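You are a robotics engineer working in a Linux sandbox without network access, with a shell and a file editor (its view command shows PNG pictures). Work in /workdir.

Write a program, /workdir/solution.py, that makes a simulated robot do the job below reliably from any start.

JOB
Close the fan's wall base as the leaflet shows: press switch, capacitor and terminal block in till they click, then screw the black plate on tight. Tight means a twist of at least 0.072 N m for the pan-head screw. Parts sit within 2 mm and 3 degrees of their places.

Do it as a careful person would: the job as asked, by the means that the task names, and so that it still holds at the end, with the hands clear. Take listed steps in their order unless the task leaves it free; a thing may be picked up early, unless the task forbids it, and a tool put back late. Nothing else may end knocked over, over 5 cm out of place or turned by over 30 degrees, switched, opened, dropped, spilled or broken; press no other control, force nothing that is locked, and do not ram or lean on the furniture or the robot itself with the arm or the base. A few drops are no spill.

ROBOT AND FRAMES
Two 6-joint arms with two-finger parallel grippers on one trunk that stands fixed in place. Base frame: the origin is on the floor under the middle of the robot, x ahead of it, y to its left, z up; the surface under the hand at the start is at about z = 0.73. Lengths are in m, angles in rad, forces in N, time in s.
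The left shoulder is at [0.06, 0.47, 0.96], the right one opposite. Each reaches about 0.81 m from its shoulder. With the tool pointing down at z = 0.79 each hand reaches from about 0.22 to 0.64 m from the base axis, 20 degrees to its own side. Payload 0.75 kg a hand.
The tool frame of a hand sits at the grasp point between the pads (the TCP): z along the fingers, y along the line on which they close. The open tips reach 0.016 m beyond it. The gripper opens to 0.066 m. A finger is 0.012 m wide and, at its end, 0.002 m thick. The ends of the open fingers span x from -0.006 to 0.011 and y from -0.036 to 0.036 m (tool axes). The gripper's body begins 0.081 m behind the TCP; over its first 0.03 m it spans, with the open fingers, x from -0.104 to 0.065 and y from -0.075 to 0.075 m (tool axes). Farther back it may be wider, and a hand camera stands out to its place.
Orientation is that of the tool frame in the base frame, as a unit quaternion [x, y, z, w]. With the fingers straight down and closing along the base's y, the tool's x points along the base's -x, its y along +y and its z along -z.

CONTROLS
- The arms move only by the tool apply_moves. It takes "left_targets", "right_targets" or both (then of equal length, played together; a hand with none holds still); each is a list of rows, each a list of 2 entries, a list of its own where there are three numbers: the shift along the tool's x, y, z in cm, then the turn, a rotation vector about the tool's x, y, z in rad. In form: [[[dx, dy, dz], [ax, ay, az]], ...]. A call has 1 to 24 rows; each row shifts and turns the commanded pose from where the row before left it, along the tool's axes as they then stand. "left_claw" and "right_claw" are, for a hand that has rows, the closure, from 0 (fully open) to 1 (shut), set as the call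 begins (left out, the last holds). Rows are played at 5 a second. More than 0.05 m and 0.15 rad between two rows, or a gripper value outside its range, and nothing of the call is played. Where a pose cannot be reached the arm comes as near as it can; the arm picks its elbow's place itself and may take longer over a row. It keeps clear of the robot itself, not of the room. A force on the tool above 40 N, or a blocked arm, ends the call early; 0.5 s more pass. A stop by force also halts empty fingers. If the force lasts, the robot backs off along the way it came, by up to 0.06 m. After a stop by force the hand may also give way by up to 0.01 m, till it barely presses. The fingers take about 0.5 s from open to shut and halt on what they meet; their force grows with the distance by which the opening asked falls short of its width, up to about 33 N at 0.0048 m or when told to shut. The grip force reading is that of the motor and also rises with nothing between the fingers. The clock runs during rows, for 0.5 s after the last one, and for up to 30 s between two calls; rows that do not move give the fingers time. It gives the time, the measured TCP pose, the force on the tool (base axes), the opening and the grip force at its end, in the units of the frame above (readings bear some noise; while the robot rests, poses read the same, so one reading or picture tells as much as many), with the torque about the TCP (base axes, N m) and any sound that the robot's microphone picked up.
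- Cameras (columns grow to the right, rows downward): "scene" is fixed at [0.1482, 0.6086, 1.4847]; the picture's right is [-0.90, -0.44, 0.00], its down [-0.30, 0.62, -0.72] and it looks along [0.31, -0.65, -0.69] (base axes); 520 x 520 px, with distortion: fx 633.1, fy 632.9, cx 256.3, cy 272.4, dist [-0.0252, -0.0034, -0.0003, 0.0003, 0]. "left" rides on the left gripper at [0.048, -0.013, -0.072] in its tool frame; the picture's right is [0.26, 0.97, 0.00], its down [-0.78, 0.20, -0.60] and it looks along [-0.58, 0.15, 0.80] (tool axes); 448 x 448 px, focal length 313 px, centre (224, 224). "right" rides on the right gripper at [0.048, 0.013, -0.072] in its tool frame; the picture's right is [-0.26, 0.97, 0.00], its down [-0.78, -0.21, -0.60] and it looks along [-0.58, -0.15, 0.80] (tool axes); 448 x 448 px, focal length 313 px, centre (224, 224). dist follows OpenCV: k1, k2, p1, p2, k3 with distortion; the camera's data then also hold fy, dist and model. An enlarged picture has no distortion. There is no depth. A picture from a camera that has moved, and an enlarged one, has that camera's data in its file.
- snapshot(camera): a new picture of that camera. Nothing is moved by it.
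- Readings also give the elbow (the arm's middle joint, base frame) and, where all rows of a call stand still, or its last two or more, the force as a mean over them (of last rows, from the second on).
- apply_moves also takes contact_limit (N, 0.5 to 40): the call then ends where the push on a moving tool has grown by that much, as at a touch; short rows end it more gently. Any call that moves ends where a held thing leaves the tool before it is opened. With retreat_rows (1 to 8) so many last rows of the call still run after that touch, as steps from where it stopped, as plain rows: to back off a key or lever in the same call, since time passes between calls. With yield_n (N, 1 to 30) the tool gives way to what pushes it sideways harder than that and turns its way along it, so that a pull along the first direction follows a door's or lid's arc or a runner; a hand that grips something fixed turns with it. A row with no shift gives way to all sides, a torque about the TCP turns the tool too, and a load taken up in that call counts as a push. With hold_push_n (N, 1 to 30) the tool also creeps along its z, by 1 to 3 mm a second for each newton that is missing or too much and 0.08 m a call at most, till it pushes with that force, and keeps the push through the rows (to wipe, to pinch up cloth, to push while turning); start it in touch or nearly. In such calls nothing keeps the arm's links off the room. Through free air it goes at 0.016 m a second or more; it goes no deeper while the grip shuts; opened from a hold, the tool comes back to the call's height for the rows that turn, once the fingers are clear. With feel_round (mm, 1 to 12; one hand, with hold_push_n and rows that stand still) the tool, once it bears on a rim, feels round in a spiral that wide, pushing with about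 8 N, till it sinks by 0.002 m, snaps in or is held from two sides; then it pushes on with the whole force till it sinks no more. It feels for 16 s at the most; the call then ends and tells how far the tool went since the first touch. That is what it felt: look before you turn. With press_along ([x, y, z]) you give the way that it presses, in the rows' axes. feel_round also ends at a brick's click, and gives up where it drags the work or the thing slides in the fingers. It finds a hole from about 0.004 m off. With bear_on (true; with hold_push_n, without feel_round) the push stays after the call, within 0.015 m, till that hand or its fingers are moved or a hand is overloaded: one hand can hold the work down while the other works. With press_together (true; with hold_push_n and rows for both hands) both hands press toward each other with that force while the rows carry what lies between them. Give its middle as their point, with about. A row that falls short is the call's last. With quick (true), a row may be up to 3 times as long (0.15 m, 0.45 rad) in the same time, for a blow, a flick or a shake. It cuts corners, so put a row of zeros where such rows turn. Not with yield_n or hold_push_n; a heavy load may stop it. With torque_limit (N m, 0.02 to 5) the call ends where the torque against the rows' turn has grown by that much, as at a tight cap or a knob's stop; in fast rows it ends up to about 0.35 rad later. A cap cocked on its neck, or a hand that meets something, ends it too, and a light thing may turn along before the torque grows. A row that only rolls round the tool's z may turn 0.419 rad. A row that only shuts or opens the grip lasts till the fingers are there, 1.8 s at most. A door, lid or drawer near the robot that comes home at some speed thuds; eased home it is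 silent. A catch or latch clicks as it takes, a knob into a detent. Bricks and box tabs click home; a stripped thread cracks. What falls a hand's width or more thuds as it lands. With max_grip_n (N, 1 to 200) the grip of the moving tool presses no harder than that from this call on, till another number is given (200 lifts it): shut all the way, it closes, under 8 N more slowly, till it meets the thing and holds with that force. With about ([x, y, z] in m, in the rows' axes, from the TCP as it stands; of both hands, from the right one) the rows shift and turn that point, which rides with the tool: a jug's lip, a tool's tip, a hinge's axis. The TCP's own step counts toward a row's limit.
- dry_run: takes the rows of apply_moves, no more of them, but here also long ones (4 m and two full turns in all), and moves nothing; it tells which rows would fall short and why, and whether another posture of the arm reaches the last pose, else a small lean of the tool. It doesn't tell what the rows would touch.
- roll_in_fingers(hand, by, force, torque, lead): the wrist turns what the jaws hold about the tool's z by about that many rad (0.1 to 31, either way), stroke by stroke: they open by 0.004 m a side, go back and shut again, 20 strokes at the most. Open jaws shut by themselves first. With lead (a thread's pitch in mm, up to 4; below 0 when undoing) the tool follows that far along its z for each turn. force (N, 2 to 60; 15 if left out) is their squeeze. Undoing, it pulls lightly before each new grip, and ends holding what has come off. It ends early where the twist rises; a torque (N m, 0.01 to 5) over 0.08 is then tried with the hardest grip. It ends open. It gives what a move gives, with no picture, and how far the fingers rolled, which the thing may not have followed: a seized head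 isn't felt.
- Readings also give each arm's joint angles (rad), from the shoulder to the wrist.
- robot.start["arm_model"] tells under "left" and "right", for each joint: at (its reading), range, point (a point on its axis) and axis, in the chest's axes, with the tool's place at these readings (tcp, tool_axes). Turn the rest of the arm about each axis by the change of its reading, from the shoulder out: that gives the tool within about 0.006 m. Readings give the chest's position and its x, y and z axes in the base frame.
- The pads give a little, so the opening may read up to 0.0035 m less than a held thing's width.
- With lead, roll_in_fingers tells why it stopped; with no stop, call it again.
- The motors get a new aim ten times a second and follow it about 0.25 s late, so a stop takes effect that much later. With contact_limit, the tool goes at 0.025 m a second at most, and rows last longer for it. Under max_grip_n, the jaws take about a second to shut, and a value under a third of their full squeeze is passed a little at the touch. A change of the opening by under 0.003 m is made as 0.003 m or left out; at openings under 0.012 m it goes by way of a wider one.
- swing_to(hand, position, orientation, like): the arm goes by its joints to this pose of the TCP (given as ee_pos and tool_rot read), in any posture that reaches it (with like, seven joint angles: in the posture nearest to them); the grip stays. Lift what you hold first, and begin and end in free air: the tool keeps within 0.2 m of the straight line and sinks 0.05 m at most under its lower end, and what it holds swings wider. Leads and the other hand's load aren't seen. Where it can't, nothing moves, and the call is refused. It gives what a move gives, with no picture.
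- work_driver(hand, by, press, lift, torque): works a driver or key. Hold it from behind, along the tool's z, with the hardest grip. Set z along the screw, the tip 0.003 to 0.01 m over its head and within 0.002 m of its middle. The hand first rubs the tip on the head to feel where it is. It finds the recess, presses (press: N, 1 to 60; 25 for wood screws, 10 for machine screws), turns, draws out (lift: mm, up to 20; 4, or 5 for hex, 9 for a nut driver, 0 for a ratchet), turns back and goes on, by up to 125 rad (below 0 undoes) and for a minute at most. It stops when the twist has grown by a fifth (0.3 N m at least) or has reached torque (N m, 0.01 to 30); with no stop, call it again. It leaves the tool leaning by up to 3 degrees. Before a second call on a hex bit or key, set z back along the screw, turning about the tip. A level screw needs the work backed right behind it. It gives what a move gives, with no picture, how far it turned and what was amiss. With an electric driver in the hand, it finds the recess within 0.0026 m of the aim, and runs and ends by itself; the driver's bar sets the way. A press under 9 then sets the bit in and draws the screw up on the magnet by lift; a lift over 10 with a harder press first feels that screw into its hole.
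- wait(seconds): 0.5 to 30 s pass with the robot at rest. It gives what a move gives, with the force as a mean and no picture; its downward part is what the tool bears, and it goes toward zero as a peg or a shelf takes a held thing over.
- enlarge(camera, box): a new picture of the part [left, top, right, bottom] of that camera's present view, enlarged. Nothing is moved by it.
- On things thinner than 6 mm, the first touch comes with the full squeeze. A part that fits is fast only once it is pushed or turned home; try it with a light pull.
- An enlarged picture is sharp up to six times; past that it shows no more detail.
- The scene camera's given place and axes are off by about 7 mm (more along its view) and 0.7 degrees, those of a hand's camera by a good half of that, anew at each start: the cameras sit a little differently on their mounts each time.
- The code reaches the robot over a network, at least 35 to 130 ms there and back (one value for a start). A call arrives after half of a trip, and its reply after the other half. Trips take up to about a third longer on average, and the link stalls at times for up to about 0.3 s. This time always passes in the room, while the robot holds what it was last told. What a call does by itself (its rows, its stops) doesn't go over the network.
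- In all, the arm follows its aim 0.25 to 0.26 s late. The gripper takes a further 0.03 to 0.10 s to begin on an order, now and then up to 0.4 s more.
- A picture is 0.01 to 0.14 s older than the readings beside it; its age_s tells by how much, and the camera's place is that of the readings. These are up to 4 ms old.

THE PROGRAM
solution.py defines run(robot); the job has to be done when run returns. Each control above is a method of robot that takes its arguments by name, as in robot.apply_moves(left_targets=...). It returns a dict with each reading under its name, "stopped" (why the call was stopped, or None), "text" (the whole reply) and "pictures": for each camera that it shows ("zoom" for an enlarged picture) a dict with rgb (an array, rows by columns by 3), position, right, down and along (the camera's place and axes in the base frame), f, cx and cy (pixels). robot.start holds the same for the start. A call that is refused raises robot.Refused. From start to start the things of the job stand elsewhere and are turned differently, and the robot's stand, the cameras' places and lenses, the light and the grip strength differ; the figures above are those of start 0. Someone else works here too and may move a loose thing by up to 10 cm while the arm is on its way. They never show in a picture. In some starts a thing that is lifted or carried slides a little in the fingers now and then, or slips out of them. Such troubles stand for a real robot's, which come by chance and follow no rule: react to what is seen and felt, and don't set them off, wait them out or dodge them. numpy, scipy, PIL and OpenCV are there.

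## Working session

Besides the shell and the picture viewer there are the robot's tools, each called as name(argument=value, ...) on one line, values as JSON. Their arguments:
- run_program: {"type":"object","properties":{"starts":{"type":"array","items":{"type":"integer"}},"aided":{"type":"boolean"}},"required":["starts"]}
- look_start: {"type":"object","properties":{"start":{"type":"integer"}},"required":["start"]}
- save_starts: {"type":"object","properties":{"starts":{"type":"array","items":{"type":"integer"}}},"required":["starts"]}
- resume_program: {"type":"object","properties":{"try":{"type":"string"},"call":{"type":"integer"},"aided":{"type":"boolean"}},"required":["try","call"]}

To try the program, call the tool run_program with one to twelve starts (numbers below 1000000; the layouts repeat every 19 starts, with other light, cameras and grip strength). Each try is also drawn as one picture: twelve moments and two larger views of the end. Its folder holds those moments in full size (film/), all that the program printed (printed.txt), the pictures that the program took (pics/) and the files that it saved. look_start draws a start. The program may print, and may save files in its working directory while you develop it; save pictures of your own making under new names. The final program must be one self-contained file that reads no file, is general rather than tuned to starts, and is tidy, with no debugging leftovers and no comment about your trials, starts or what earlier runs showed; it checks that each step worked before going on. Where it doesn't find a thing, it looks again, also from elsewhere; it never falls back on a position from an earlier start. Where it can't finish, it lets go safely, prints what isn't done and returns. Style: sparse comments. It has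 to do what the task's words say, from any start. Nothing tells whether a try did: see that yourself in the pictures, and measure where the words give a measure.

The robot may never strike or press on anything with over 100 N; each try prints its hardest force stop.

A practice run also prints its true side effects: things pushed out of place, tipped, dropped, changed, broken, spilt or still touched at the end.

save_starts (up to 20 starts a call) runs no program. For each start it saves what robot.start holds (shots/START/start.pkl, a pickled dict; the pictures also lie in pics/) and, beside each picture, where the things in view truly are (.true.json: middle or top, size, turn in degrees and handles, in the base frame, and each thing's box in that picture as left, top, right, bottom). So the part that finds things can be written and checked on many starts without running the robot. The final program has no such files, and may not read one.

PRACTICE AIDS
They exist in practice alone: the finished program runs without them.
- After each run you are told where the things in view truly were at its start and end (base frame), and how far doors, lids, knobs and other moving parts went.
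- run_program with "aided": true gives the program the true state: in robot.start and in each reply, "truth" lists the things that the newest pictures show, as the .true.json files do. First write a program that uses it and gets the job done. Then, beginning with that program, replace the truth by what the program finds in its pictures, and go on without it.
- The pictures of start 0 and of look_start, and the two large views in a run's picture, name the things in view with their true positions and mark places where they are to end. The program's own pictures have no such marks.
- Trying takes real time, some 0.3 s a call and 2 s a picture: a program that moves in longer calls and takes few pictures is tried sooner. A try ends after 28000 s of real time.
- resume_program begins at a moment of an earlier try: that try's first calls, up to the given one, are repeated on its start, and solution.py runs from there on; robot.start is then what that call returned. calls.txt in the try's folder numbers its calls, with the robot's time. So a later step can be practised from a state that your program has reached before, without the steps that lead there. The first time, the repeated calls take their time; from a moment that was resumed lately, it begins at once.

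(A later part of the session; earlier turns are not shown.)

```bash
cd /workdir && ls lib tmp | head -150 && cat tmp/x52.py && cat tmp/dv.py && wc -l lib/*.py
```

```text
lib:
a_geom.py
b_arm.py
c_vision.py
d_things.py
d_types.py
e_world.py
f_rig.py
g_bench.py
h_hand.py
i_plate.py
i_screws.py
j_job.py
z_dev.py

tmp:
S.py
a.png
a5.py
a5b.py
b.png
ba.pkl
ba.py
cal.py
ds.py
dv.py
e1.py
e2.py
e3.py
e4.py
e5.py
e50.py
e51.py
e52.py
e6.py
edit1.py
f1.py
f2.py
f3.py
f4.py
free.pkl
full.py
hv.pkl
kv.py
ld.py
lst.py
m_left_0.png
m_left_1.png
m_left_2.png
m_left_3.png
m_right_0.png
m_right_1.png
m_right_2.png
m_right_3.png
m_scene_0.png
m_scene_1.png
m_scene_2.png
m_scene_3.png
meas.py
mont.py
out.png
plot.py
pv.pkl
recal.py
t1.py
t10.py
t11.py
t12.py
t13.py
t14.py
t15.py
t16.py
t17.py
t18.py
t19.py
t2.py
t20.py
t21.py
t22.py
t23.py
t24.py
t25.py
t26.py
t27.py
t28.py
t29.py
t3.py
t4.py
t40.py
t41.py
t42.py
t43.py
t44.py
t45.py
t46.py
t47.py
t48.py
t49.py
t5.py
t6.py
t7.py
t8.py
t9.py
v1.py
v2.py
v3.py
x1.py
x2.py
x3.py
x4.py
x40.py
x41.py
x42.py
x43.py
x44.py
x45.py
x46.py
x47.py
x48.py
x5.py
x50.py
x51.py
x52.py
x6.py
x7.py
x8.py
x9.py
def mosaic(robot, n=4):
    w = 448 // n
    return np.vstack([np.hstack([robot.enlarge(camera='left', box=[i * w, j * w, i * w + w, j * w + w])['pictures']['zoom']['rgb'] for i in range(n)]) for j in range(n)])
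def main(robot, job, rig):
    bench = job.bench; things = {}
    for i, (name, step, looker) in enumerate(job.steps()):
        if i > 1: break
        ok = job.attempt(name, step, looker); log('=== DONE' if ok else '=== FAILED', i, name, robot.n, robot.time)
        if not ok: return
    job.step_no = 2; save(job, 's02')
    spots = [carry(rig.board, (0, y, 0.015)) for y in (0.19, 0.33)]
    spots += [np.array([x, bench.home[1, 3] + y, 0.745]) for x in (bench.home[0, 3] + 0.09, 0.28) for y in (0.2, 0.34)]
    offs = []
    for spot in spots:
        shot = rig.look(rig.left, spot, 0.25); shot.whole(); T = robot.truth
        rig.register(shot, board_edges, BOARD); bench.chart()
        keep(rig, shot, 'survey', home=bench.home); KEPT[-1]['truth'] = T
        KEPT[-1]['mosaic'] = cv2.imencode('.jpg', mosaic(robot)[..., ::-1], [cv2.IMWRITE_JPEG_QUALITY, 96])[1]
        for t in T:
            if any(k in t['name'] for k in ('switch', 'capac', 'terminal', 'head screw')): things[(t['name'], tuple(t['centre']))] = t
            if 'housing' in t['name']: offs.append(np.r_[carry(rig.housing, (0, -0.0105, 0))[:2] - t['centre'][:2], 0])
    off = np.mean(offs, 0) if offs else np.zeros(3); done = []
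    log('things', len(things), off * 1000)
    for t in things.values():
        P = np.array(t['centre']) + off; sights = []
        if any(norm(P - p) < 4 * MM for p in done): continue
        done.append(P)
        kind = [k for k in (*PARTS, SCREW) if k.name.split()[0] in t['name']][0]
        for side in (Z, (-0.7, 0.4, 1), (-0.4, -0.7, 1), (0.6, 0.3, 0.8))[:3 + (kind is not SCREW)]:
            shot = rig.look(rig.left, P, 0.16, side=side, avoid=sights)
            v = shot.zoom(P, 1.3 * kind.size + 0.01); sights.append(unit(P - v.pose[:3, 3])); keep(rig, shot, 'close', thing=t, kind=kind.name, place=P, home=bench.home)
IMS=[]
def peek(rig,P,tag,r=0.02,move=None,arm=None,d=(0.17,0.21,0.25,0.3)):
    arm=arm or rig.right
    if move is not None:
        for dist in d:
            try: rig.look(arm,P,dist,side=move); break
            except Trouble: pass
    s=Shot(rig,arm); v=s.zoom(P,r); keep(rig,s,tag)
    im=overlay(v,k=1); im=(255*(im/255.)**.7).astype(np.uint8); cv2.putText(im,tag,(5,20),0,.7,(255,0,0),2); IMS.append(im); return s
def truth(rig,near=None):
    for t in SPY[0].truth or []:
        if 'screw' in str(t.get('name')) and 'driver' not in str(t.get('name')): log('   truth',t)
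def run(robot):
    LOGF[0]=open('out.txt','w'); robot=Spy(robot); job=restore(robot) if STATE else Job(robot)
    try: main(robot,job,job.rig)
    except Exception:
        import traceback; log(traceback.format_exc())
    finally:
        if IMS: sheet('sheet.png',IMS,3 if len(IMS)<10 else 4)
        pickle.dump(KEPT,open('log.pkl','wb')); log('end',robot.n,robot.time)
   118 lib/a_geom.py
   154 lib/b_arm.py
   285 lib/c_vision.py
    66 lib/d_things.py
   159 lib/d_types.py
    80 lib/e_world.py
   352 lib/f_rig.py
   182 lib/g_bench.py
   182 lib/h_hand.py
   198 lib/i_plate.py
   229 lib/i_screws.py
   236 lib/j_job.py
    67 lib/z_dev.py
  2308 total
```

```bash
cd /workdir && python mk.py tmp/dv.py tmp/x52.py && python chk.py solution.py && cat lib/a_geom.py lib/b_arm.py lib/e_world.py lib/z_dev.py
```

```text
"""Closes the fan's wall base: three parts pressed in, the plate laid on and screwed tight."""
import itertools
import re

import cv2
import numpy as np
from scipy.linalg import block_diag
from scipy.spatial.transform import Rotation

MM = 1e-3
DEG = np.pi / 180
X, Y, Z = np.eye(3)
TABLE = 0.73


class Trouble(Exception):
    """A step that did not work."""


# Geometry

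def rot(v):
    return cv2.Rodrigues(np.asarray(v, float))[0]


def frame(p=(0, 0, 0), R=np.eye(3)):
    T = np.eye(4)
    T[:3, :3], T[:3, 3] = R, p
    return T


def flat_frame(x, y, yaw=0.0, z=TABLE):
    return frame((x, y, z), rot(Z * yaw))


def from_twist(x):
    return frame(x[:3], rot(x[3:]))


def twist(T):
    return np.r_[T[:3, 3], Rotation.from_matrix(T[:3, :3]).as_rotvec()]


def inv(T):
    return np.linalg.inv(T)


def carry(T, points):
    return np.asarray(points) @ np.swapaxes(T[..., :3, :3], -1, -2) + (T[:3, 3] if T.ndim == 2 else T[:, None, :3, 3])


def moved(T, by):
    T = T.copy()
    T[..., :3, 3] += by
    return T


def blend(A, B, share):
    return A @ from_twist(twist(inv(A) @ B) * share)


def yaw_of(T):
    return np.arctan2(T[1, 0], T[0, 0])


def norm(v):
    return np.linalg.norm(v, axis=-1)


def unit(v):
    return v / (norm(v)[..., None] + 1e-12)


def angle(a, b):
    return np.arccos(np.clip((unit(a) * unit(b)).sum(-1), -1, 1))


def wrap(a):
    return (a + np.pi) % (2 * np.pi) - np.pi


def heading(a):
    return np.array([np.cos(a), np.sin(a), 0.0])


def box(xs, ys, zs):
    """Corners of a box given in mm."""
    return np.array(list(itertools.product(xs, ys, zs))) * MM


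def drum(radius, zs, x=0, y=0, n=24):
    """Corners of an upright cylinder given in mm."""
    a = np.arange(n) * 2 * np.pi / n
    return np.vstack([np.c_[x + radius * np.cos(a), y + radius * np.sin(a), np.full(n, z)] for z in zs]) * MM


def line(a, b, n):
    """Points and tangents along a straight edge given in mm."""
    a, b = np.array(a) * MM, np.array(b) * MM
    return np.c_[a + (b - a) * ((np.arange(n) + 0.5) / n)[:, None], np.tile(unit(b - a), (n, 1))]


def arc(centre, radius, n, start=0.0, end=2 * np.pi):
    a = start + (end - start) * (np.arange(n) + 0.5) / n
    return np.c_[(centre + radius * np.c_[np.cos(a), np.sin(a), 0 * a]) * MM, -np.sin(a), np.cos(a), 0 * a]


def outline(corners, n):
    return np.vstack([line(a, b, n) for a, b in zip(corners, np.roll(corners, -1, 0))])


def oblong(x, y, z, half_x, half_y, n):
    return outline([(x + a * half_x, y + b * half_y, z) for a, b in ((1, -1), (1, 1), (-1, 1), (-1, -1))], n)


def reverse(edges):
    return edges * [1, 1, 1, -1, -1, -1]

# The arms

LOW = np.array([-3.054, -1.815, 0.42, -3.054, 0.25, -3.054])
HIGH = np.array([3.054, 1.2217, 3.1067, 3.054, 2.199, 3.054])
STIFFNESS = np.array([200, 360, 330, 105, 100, 25.0])
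SAG = np.array([0, 2.8, 3.0, 9.5, 9.8, 18]) * 1e-3
STICTION = np.array([5.3, 7, 9, 2.5, 2.2, 4.5]) * 1e-3
CREEP = np.array([0.04, 0.025, 0.06, 0.1, 0.06, 0.025])
UPPER_ARM, FOREARM, HAND = np.array([0.05955, 0, 0.3]), 0.3, 0.1997
MOUNTS = {"left": (0.0483, -0.0128, -0.0729, -0.5440, -0.4187, 1.2639),
          "right": (0.0483, 0.0128, -0.0726, -0.4487, -0.5825, 1.7595)}
WIDEST = 0.066
LIMB_POINTS = 9
TIP = np.array([3.7, 0, 15.4]) * MM
DOWN = np.diag([-1.0, 1, -1])


def leaning(toward, lean, roll=0.0):
    """Tool axes: pointing down, leaning toward a heading, rolled about the fingers."""
    return rot(Z * toward) @ rot(-Y * lean) @ DOWN @ rot(Z * roll)


class Arm:
    """Kinematics and servo model of one arm. Its joint vectors are the motors' readings."""

    def __init__(self, side, start):
        self.side = side
        self.sign = -1.0 if side == "left" else 1.0
        self.shoulder = np.array(start["chest position"]) + (0.06, -0.47 * self.sign, 0)
        self.mount = from_twist(np.array(MOUNTS[side]))
        self.errors = np.r_[np.zeros(13), 0.2 * self.sign, 0, -3.3 * self.sign, -0.8, 0, 0] * 1e-3
        self.white, self.f = np.ones(3, np.float32), start["pictures"][side]["f"]
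        self.drift, self.lead = np.zeros(6), np.zeros(6)
        self.held, self.squeezing, self.lens_found = None, False, False
        self.q = self.reading(start)
        self.command = self.q.copy()
        self.read(start)

    def chain(self, q):
        """Joint axes, points on them and the tool's pose."""
        R, p = np.eye(3), self.shoulder
        axes, points = [], []
        links = (0 * Z, UPPER_ARM, FOREARM * Z, 0 * Z, 0 * Z, HAND * Z)
        for a, axis, link in zip(q, (self.sign * Z, Y, Y, self.sign * Z, Y, self.sign * Z), links):
            axes.append(R @ axis)
            points.append(p)
            R = R @ rot(axis * a)
            p = p + R @ link
        return np.array(axes), np.array(points), frame(p, R)

    def jacobian(self, q, point=(0, 0, 0)):
        axes, points, T = self.chain(q)
        return np.c_[np.cross(axes, carry(T, point) - points), axes].T

    def weight(self, q):
        """Gravity's torque on each joint."""
        axes, p, T = self.chain(q)
        mass = np.array([0, 0.79, 0.32, 0.41, 0.115, 0.6])
        centres = np.array([p[0], p[1] + 0.68 * (p[2] - p[1]), p[2] + 0.35 * (p[3] - p[2]), p[2] + 0.84 * (p[3] - p[2]),
                            p[3] + 0.047 * T[:3, 2], carry(T, (-0.022, 0, -0.09))])
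        moment = np.cumsum((mass[:, None] * centres)[::-1], 0)[::-1] - np.cumsum(mass[::-1])[::-1, None] * p
        return -9.81 * (moment[:, 1] * axes[:, 0] - moment[:, 0] * axes[:, 1])

    def solve(self, T):
        """True joint angles for one or many poses, NaN beyond reach."""
        R = T[..., :3, :3]
        w = T[..., :3, 3] - HAND * R[..., 2] - self.shoulder - self.errors[18] * Z
        a, b, crank = norm(UPPER_ARM), FOREARM, np.arctan2(UPPER_ARM[0], UPPER_ARM[2])
        cosine = ((w ** 2).sum(-1) - a * a - b * b) / (2 * a * b)
        bend = np.arccos(np.where(abs(cosine) <= 1, cosine, np.nan))
        pan = np.arctan2(w[..., 1], w[..., 0])
        rise = np.arctan2(norm(w[..., :2]), w[..., 2]) - np.arctan2(b * np.sin(bend), a + b * np.cos(bend))
        pitch = rise + bend
        along = np.stack([np.cos(pan) * np.sin(pitch), np.sin(pan) * np.sin(pitch), np.cos(pitch)], -1)
        across = np.stack([-np.sin(pan), np.cos(pan), 0 * pan], -1)
        M = np.stack([np.cross(across, along), across, along], -2) @ R
        return np.stack([self.sign * pan, rise - crank, bend + crank, self.sign * np.arctan2(M[..., 1, 2], M[..., 0, 2]),
                         np.arccos(np.clip(M[..., 2, 2], -1, 1)), self.sign * np.arctan2(M[..., 2, 1], -M[..., 2, 0])], -1)

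    def slack(self, T):
        """How far the poses lie from the nearest joint limit; negative beyond reach."""
        q = self.solve(T) - self.errors[:6]
        return np.nan_to_num(np.minimum(q - LOW, HIGH - q).min(-1), nan=-1.0)

    def joints(self, T):
        if self.slack(T) < 0:
            raise Trouble(f"a place is beyond the {self.side} arm's reach")
        q = self.solve(T)
        return q - self.errors[:6] - self.errors[6:12] * self.weight(q - self.errors[:6])

    def pose(self, q=None, errors=None):
        """Where the tool truly is at these readings."""
        q = self.q if q is None else q
        e = self.errors if errors is None else errors
        return moved(self.chain(q + e[:6] + e[6:12] * self.weight(q))[2], e[18] * Z)

    def limbs(self, q):
        """Points along the middle of the forearm and the wrist."""
        _, p, T = self.chain(q + self.errors[:6])
        return np.vstack([np.linspace(p[2], p[3], LIMB_POINTS - 2), p[3] + np.outer([0.04, 0.08], T[:3, 2])])

    def lens(self, errors=None):
        return moved(from_twist((self.errors if errors is None else errors)[12:18]) @ moved(self.mount, -TIP), TIP)

    def reading(self, reply):
        """The coarse joint readings, sharpened with the tool's reading."""
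        q = np.delete(reply[self.side + "_joint angles"], 2)
        T = self.chain(q)[2]
        turn = (Rotation.from_quat(reply[self.side + "_tool_rot"]) * Rotation.from_matrix(T[:3, :3].T)).as_rotvec()
        weights = np.repeat([8, 0.5], 3)
        miss = np.r_[reply[self.side + "_ee_pos"] - T[:3, 3], turn] * weights
        J = self.jacobian(q) * weights[:, None]
        return q + np.linalg.solve(J.T @ J + np.eye(6), J.T @ miss)

    def read(self, reply):
        q = self.reading(reply)
        self.q, self.lead = q, np.clip(self.lead + self.q - q, -self.band(q), self.band(q))
        self.gap = reply[self.side + "_finger_gap"]

    def band(self, q):
        """How far a command leads each joint before friction lets it move."""
        return STICTION + np.array([0, 0.9e-3, 0, 0, 0, 0]) * abs(self.weight(q))

    def aim(self, q, way=0):
        """The command under which the joints come to rest at q, each arriving the given way."""
        return q - SAG * self.weight(q) + way * self.band(q) + self.drift

    def bearing(self, q, force, point):
        """The command under which a point of the tool, held up at q, bears on with about a force."""
        give = self.jacobian(q, point)[:3].T @ force / STIFFNESS
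        return self.aim(q, np.sign(give) * np.minimum(abs(give) / 0.002, 1)) + give

    def rows_to(self, command):
        """How many rows it takes to get to a command."""
        if np.array_equal(command[:5], self.command[:5]):
            return 1 + int(abs(command[5] - self.command[5]) / 0.4)
        step = twist(inv(self.chain(self.command)[2]) @ self.chain(command)[2])
        return 1 + int(max(norm(step[:3]) / 0.04, norm(step[3:]) / 0.12))

    def shift_for(self, step, point):
        """The plain shift of the command that carries a point of the tool by a small step."""
        slope, J, band = np.linalg.inv(self.jacobian(self.command))[:, :3], self.jacobian(self.q, point), self.band(self.q)
        best = step
        for pitch in (1.2, 0.4, 0.12):
            shifts = best + pitch * MM * np.array(list(itertools.product(range(-7, 8), repeat=3)))
            lead = self.lead + shifts @ slope.T
            going = (lead - (1 - CREEP) * np.clip(lead, -band, band)) @ J.T
            cost = norm(going[:, :3] - step) + 0.012 * norm(going[:, 3:]) + 0.03 * norm(shifts - step)
            best = shifts[cost.argmin()]
        return best

    def learn(self, share):
        """After a free move: note how far the command has drifted from the servo model."""
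        self.drift = np.clip(self.drift + share * (self.command - self.lead - self.aim(self.q)), -0.04, 0.04)
# What stands in the way

def hull_points(corners, spacing):
    """Points on the faces of a box."""
    low, high = corners.min(0), corners.max(0)
    grid = np.array(list(itertools.product(*(np.linspace(a, b, 2 + int((b - a) / spacing)) for a, b in zip(low, high)))))
    return grid[(np.isclose(grid, low) | np.isclose(grid, high)).any(1)]


def finger_points(gap):
    """Points on the fingers' ends, and on the rest of them."""
    ends, rest = [], []
    for side in (-1, 1):
        sections = finger_sections(gap, side)
        rings = np.concatenate([sections, (sections[:, [0, 1, 3, 2]] + sections[:, [1, 3, 2, 0]]) / 2], 1)
        ends += list(np.linspace(rings[0], rings[1], 12))
        rest += list(rings[1:]) + list((rings[1:-1] + rings[2:]) / 2)
    return np.vstack(ends), np.vstack(rest)


GRIPPER = (box((-27, 20), (-75, 75), (-81, -112)), box((-104, -58), (-32, 32), (-90, -135)),
           box((40, 64), (-24, 24), (-70, -92)))
BODY = np.vstack([hull_points(corners, 0.016) for corners in GRIPPER])
BULK = np.vstack([*GRIPPER, box((4,), (-25, 25), (10, -35))])


class World:
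    """A map of heights over the table."""

    ORIGIN, CELLS = np.array([0.0, -0.8]), (1600, 1000)

    def __init__(self):
        self.heights = np.full(self.CELLS, TABLE, np.float32)
        self.add(box((0, 185), (-600, 600), (855,)))
        self.finish()

    def copy(self):
        twin = World.__new__(World)
        twin.heights = self.heights.copy()
        return twin

    def cells(self, points):
        return (points[..., :2] - self.ORIGIN) / MM

    def add(self, corners, wall=0):
        """Raise the map to the top of a convex solid, or of a wall of some mm along its outline."""
        uv = self.cells(corners)
        low = np.clip(uv.min(0) - wall - 2, 0, None).astype(int)
        patch = self.heights[low[1]:max(int(uv[:, 1].max()) + wall + 3, 0), low[0]:max(int(uv[:, 0].max()) + wall + 3, 0)]
        if patch.size:
            mask, hull = np.zeros(patch.shape, np.uint8), cv2.convexHull(np.round((uv - low) * 8).astype(np.int32))
            if wall:
                cv2.polylines(mask, [hull], True, 1, wall - 1, shift=3)
            else:
                cv2.fillConvexPoly(mask, hull, 1, shift=3)
            patch[mask > 0] = np.maximum(patch[mask > 0], corners[:, 2].max())

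    def finish(self):
        self.near, self.wide = (cv2.dilate(self.heights, np.ones((n, n), np.uint8)) for n in (3, 13))
        return self

    def level(self, points, heights=None):
        uv = np.clip(self.cells(points) + 0.5, 0, np.array(self.CELLS[::-1]) - 1).astype(int)
        return (self.heights if heights is None else heights)[uv[..., 1], uv[..., 0]]

    def above(self, points, wide=False):
        return points[..., 2] - self.level(points, self.wide if wide else self.near)

    def rooms(self, tools, gap):
        """The height over the map of the fingers' ends, and of the rest of the gripper, at these poses."""
        ends, rest = finger_points(gap)
        return self.above(carry(tools, ends)).min(1), self.above(carry(tools, np.vstack([rest, BODY])), True).min(1)

    def room(self, tools, gap):
        ends, rest = self.rooms(tools, gap)
        return np.minimum(ends, rest - 4 * MM)

    def hides(self, point, sights):
        """Which sights to a point the map blocks."""
        return (self.above(point - sights[:, None] * np.arange(24, 120, 3)[:, None] * MM, True) < 0).any(1)
import os, pickle, sys, time
np.set_printoptions(suppress=True, linewidth=200, precision=2)
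LOGF = [None]
def log(*a):
    print(*[round(float(x), 3) if isinstance(x, (float, np.floating)) else x for x in a], file=LOGF[0] or sys.stdout, flush=True)
def overlay(view, points=(), k=1.5, im=None, col=(255, 0, 0)):
    if im is None: im = cv2.resize(np.clip(view.rgb, 0, 255).astype(np.uint8), None, fx=k, fy=k, interpolation=cv2.INTER_CUBIC)
    if len(points):
        for u, v in (view.project(points) + .5) * k - .5:
            if 0 <= u < im.shape[1] - 1 and 0 <= v < im.shape[0] - 1: cv2.circle(im, (int(u * 8), int(v * 8)), 9, col, -1, cv2.LINE_AA, 3)
    return im
def sheet(name, ims, cols=4):
    ims = list(ims)
    while len(ims) % cols: ims.append(ims[0] * 0)
    cv2.imwrite(name, np.vstack([np.hstack(ims[i:i + cols]) for i in range(0, len(ims), cols)])[..., ::-1])
KEPT = []; TRUTH = {}
def keep(rig, s, tag, **more):
    KEPT.append(dict(tag=tag, side=s.arm.side, q=s.q, gap=s.gap, tool=s.tool, places=rig.places.copy(), mount=s.arm.mount, errors=s.arm.errors,
        views=[dict(rgb=np.clip(v.rgb * s.arm.white + .5, 0, 255).astype(np.uint8), f=v.f, cx=v.centre[0] + .5, cy=v.centre[1] + .5, pose=v.pose) for v in s.views], truth=SPY[0].truth if SPY[0] else None, white=s.arm.white, **more))
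SPY = [None]
class Spy:
    """Wraps the robot: counts calls, remembers the truth, logs sounds and stops."""
    def __init__(self, robot):
        self.robot, self.start, self.Refused, self.n, self.truth, self.time = robot, robot.start, robot.Refused, 0, robot.start.get('truth'), 0; SPY[0] = self
    def __getattr__(self, name):
        def call(**k):
            self.n += 1; r = getattr(self.robot, name)(**k)
            if r.get('truth'): self.truth = r['truth']
            self.time = r.get('time', self.time); self.last = r
            extra = [l for l in r['text'].splitlines() if l.strip() and not l.startswith(('left_', 'right_', 'time', 'chest', 'truth', 'left joints', 'right joints')) and name not in ('snapshot', 'enlarge')]
            extra = [l for l in extra if not l.startswith('stops so far')]
            if extra and VERBOSE[0]: log('  [%d %s t=%.0f]' % (self.n, name, self.time), ' / '.join(extra)[:400])
            return r
        return call
VERBOSE = [True]
def save(job, name):
    import io
    class P(pickle.Pickler):
        def persistent_id(self, o):
            if isinstance(o, Spy): return 'robot'
            if isinstance(o, World): return 'world'
            if isinstance(o, Kind): return o.name
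            if isinstance(o, View): return 'view'
            if isinstance(o, type) and o.__name__ in globals() and o is globals()[o.__name__] and o.__module__ not in ('numpy', 'builtins'): return 'class ' + o.__name__
    f = io.BytesIO(); P(f).dump(job); open(name + '.ck', 'wb').write(f.getvalue()); log('checkpoint', name, 'call', SPY[0].n, 'time', SPY[0].time)
def restore(robot):
    import io, base64
    class U(pickle.Unpickler):
        def persistent_load(self, k):
            if k.startswith('class '): return globals()[k[6:]]
            return {'robot': robot, 'world': None, 'view': None, **{o.name: o for o in globals().values() if isinstance(o, Kind)}}[k]
    job = U(io.BytesIO(base64.b64decode(STATE))).load()
    for shot, *_ in job.rig.sightings: shot.views = []
    job.rig.stale = False
    for arm in job.rig.arms:
        if not hasattr(arm, 'drift'): arm.drift = np.zeros(6); arm.squeezing = False
    job.bench.chart(); return job
def keep_view(view, tag, points=(), **more):
    KEPT.append(dict(tag=tag, views=[dict(rgb=np.clip(view.rgb + .5, 0, 255).astype(np.uint8), f=view.f, cx=view.centre[0] + .5, cy=view.centre[1] + .5, pose=view.pose)], points=points, white=1.0, call=SPY[0].n if SPY[0] else 0, **more))
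def screw_truth(pose):
    T = [t for t in SPY[0].truth or [] if t['name'] == 'pan-head screw' and norm(np.array(t['centre']) - pose[:3, 3]) < .025]
    return [(t['centre'][2], t['yaw'], t['tilt']) for t in T]
def near_truth(pose):
    T = [(norm(np.array(t['centre']) - pose[:3, 3]), t) for t in (SPY[0].truth if SPY[0] else None) or [] if any(k in t['name'] for k in ('head screw', 'switch', 'capac', 'terminal'))]
    if not T: return ''
    d, t = min(T, key=lambda a: a[0])
    return '<%s %.0fmm tilt %d>' % (t['name'].split()[-1], d / MM, t['tilt']) if d < .025 else '<nothing>'
```

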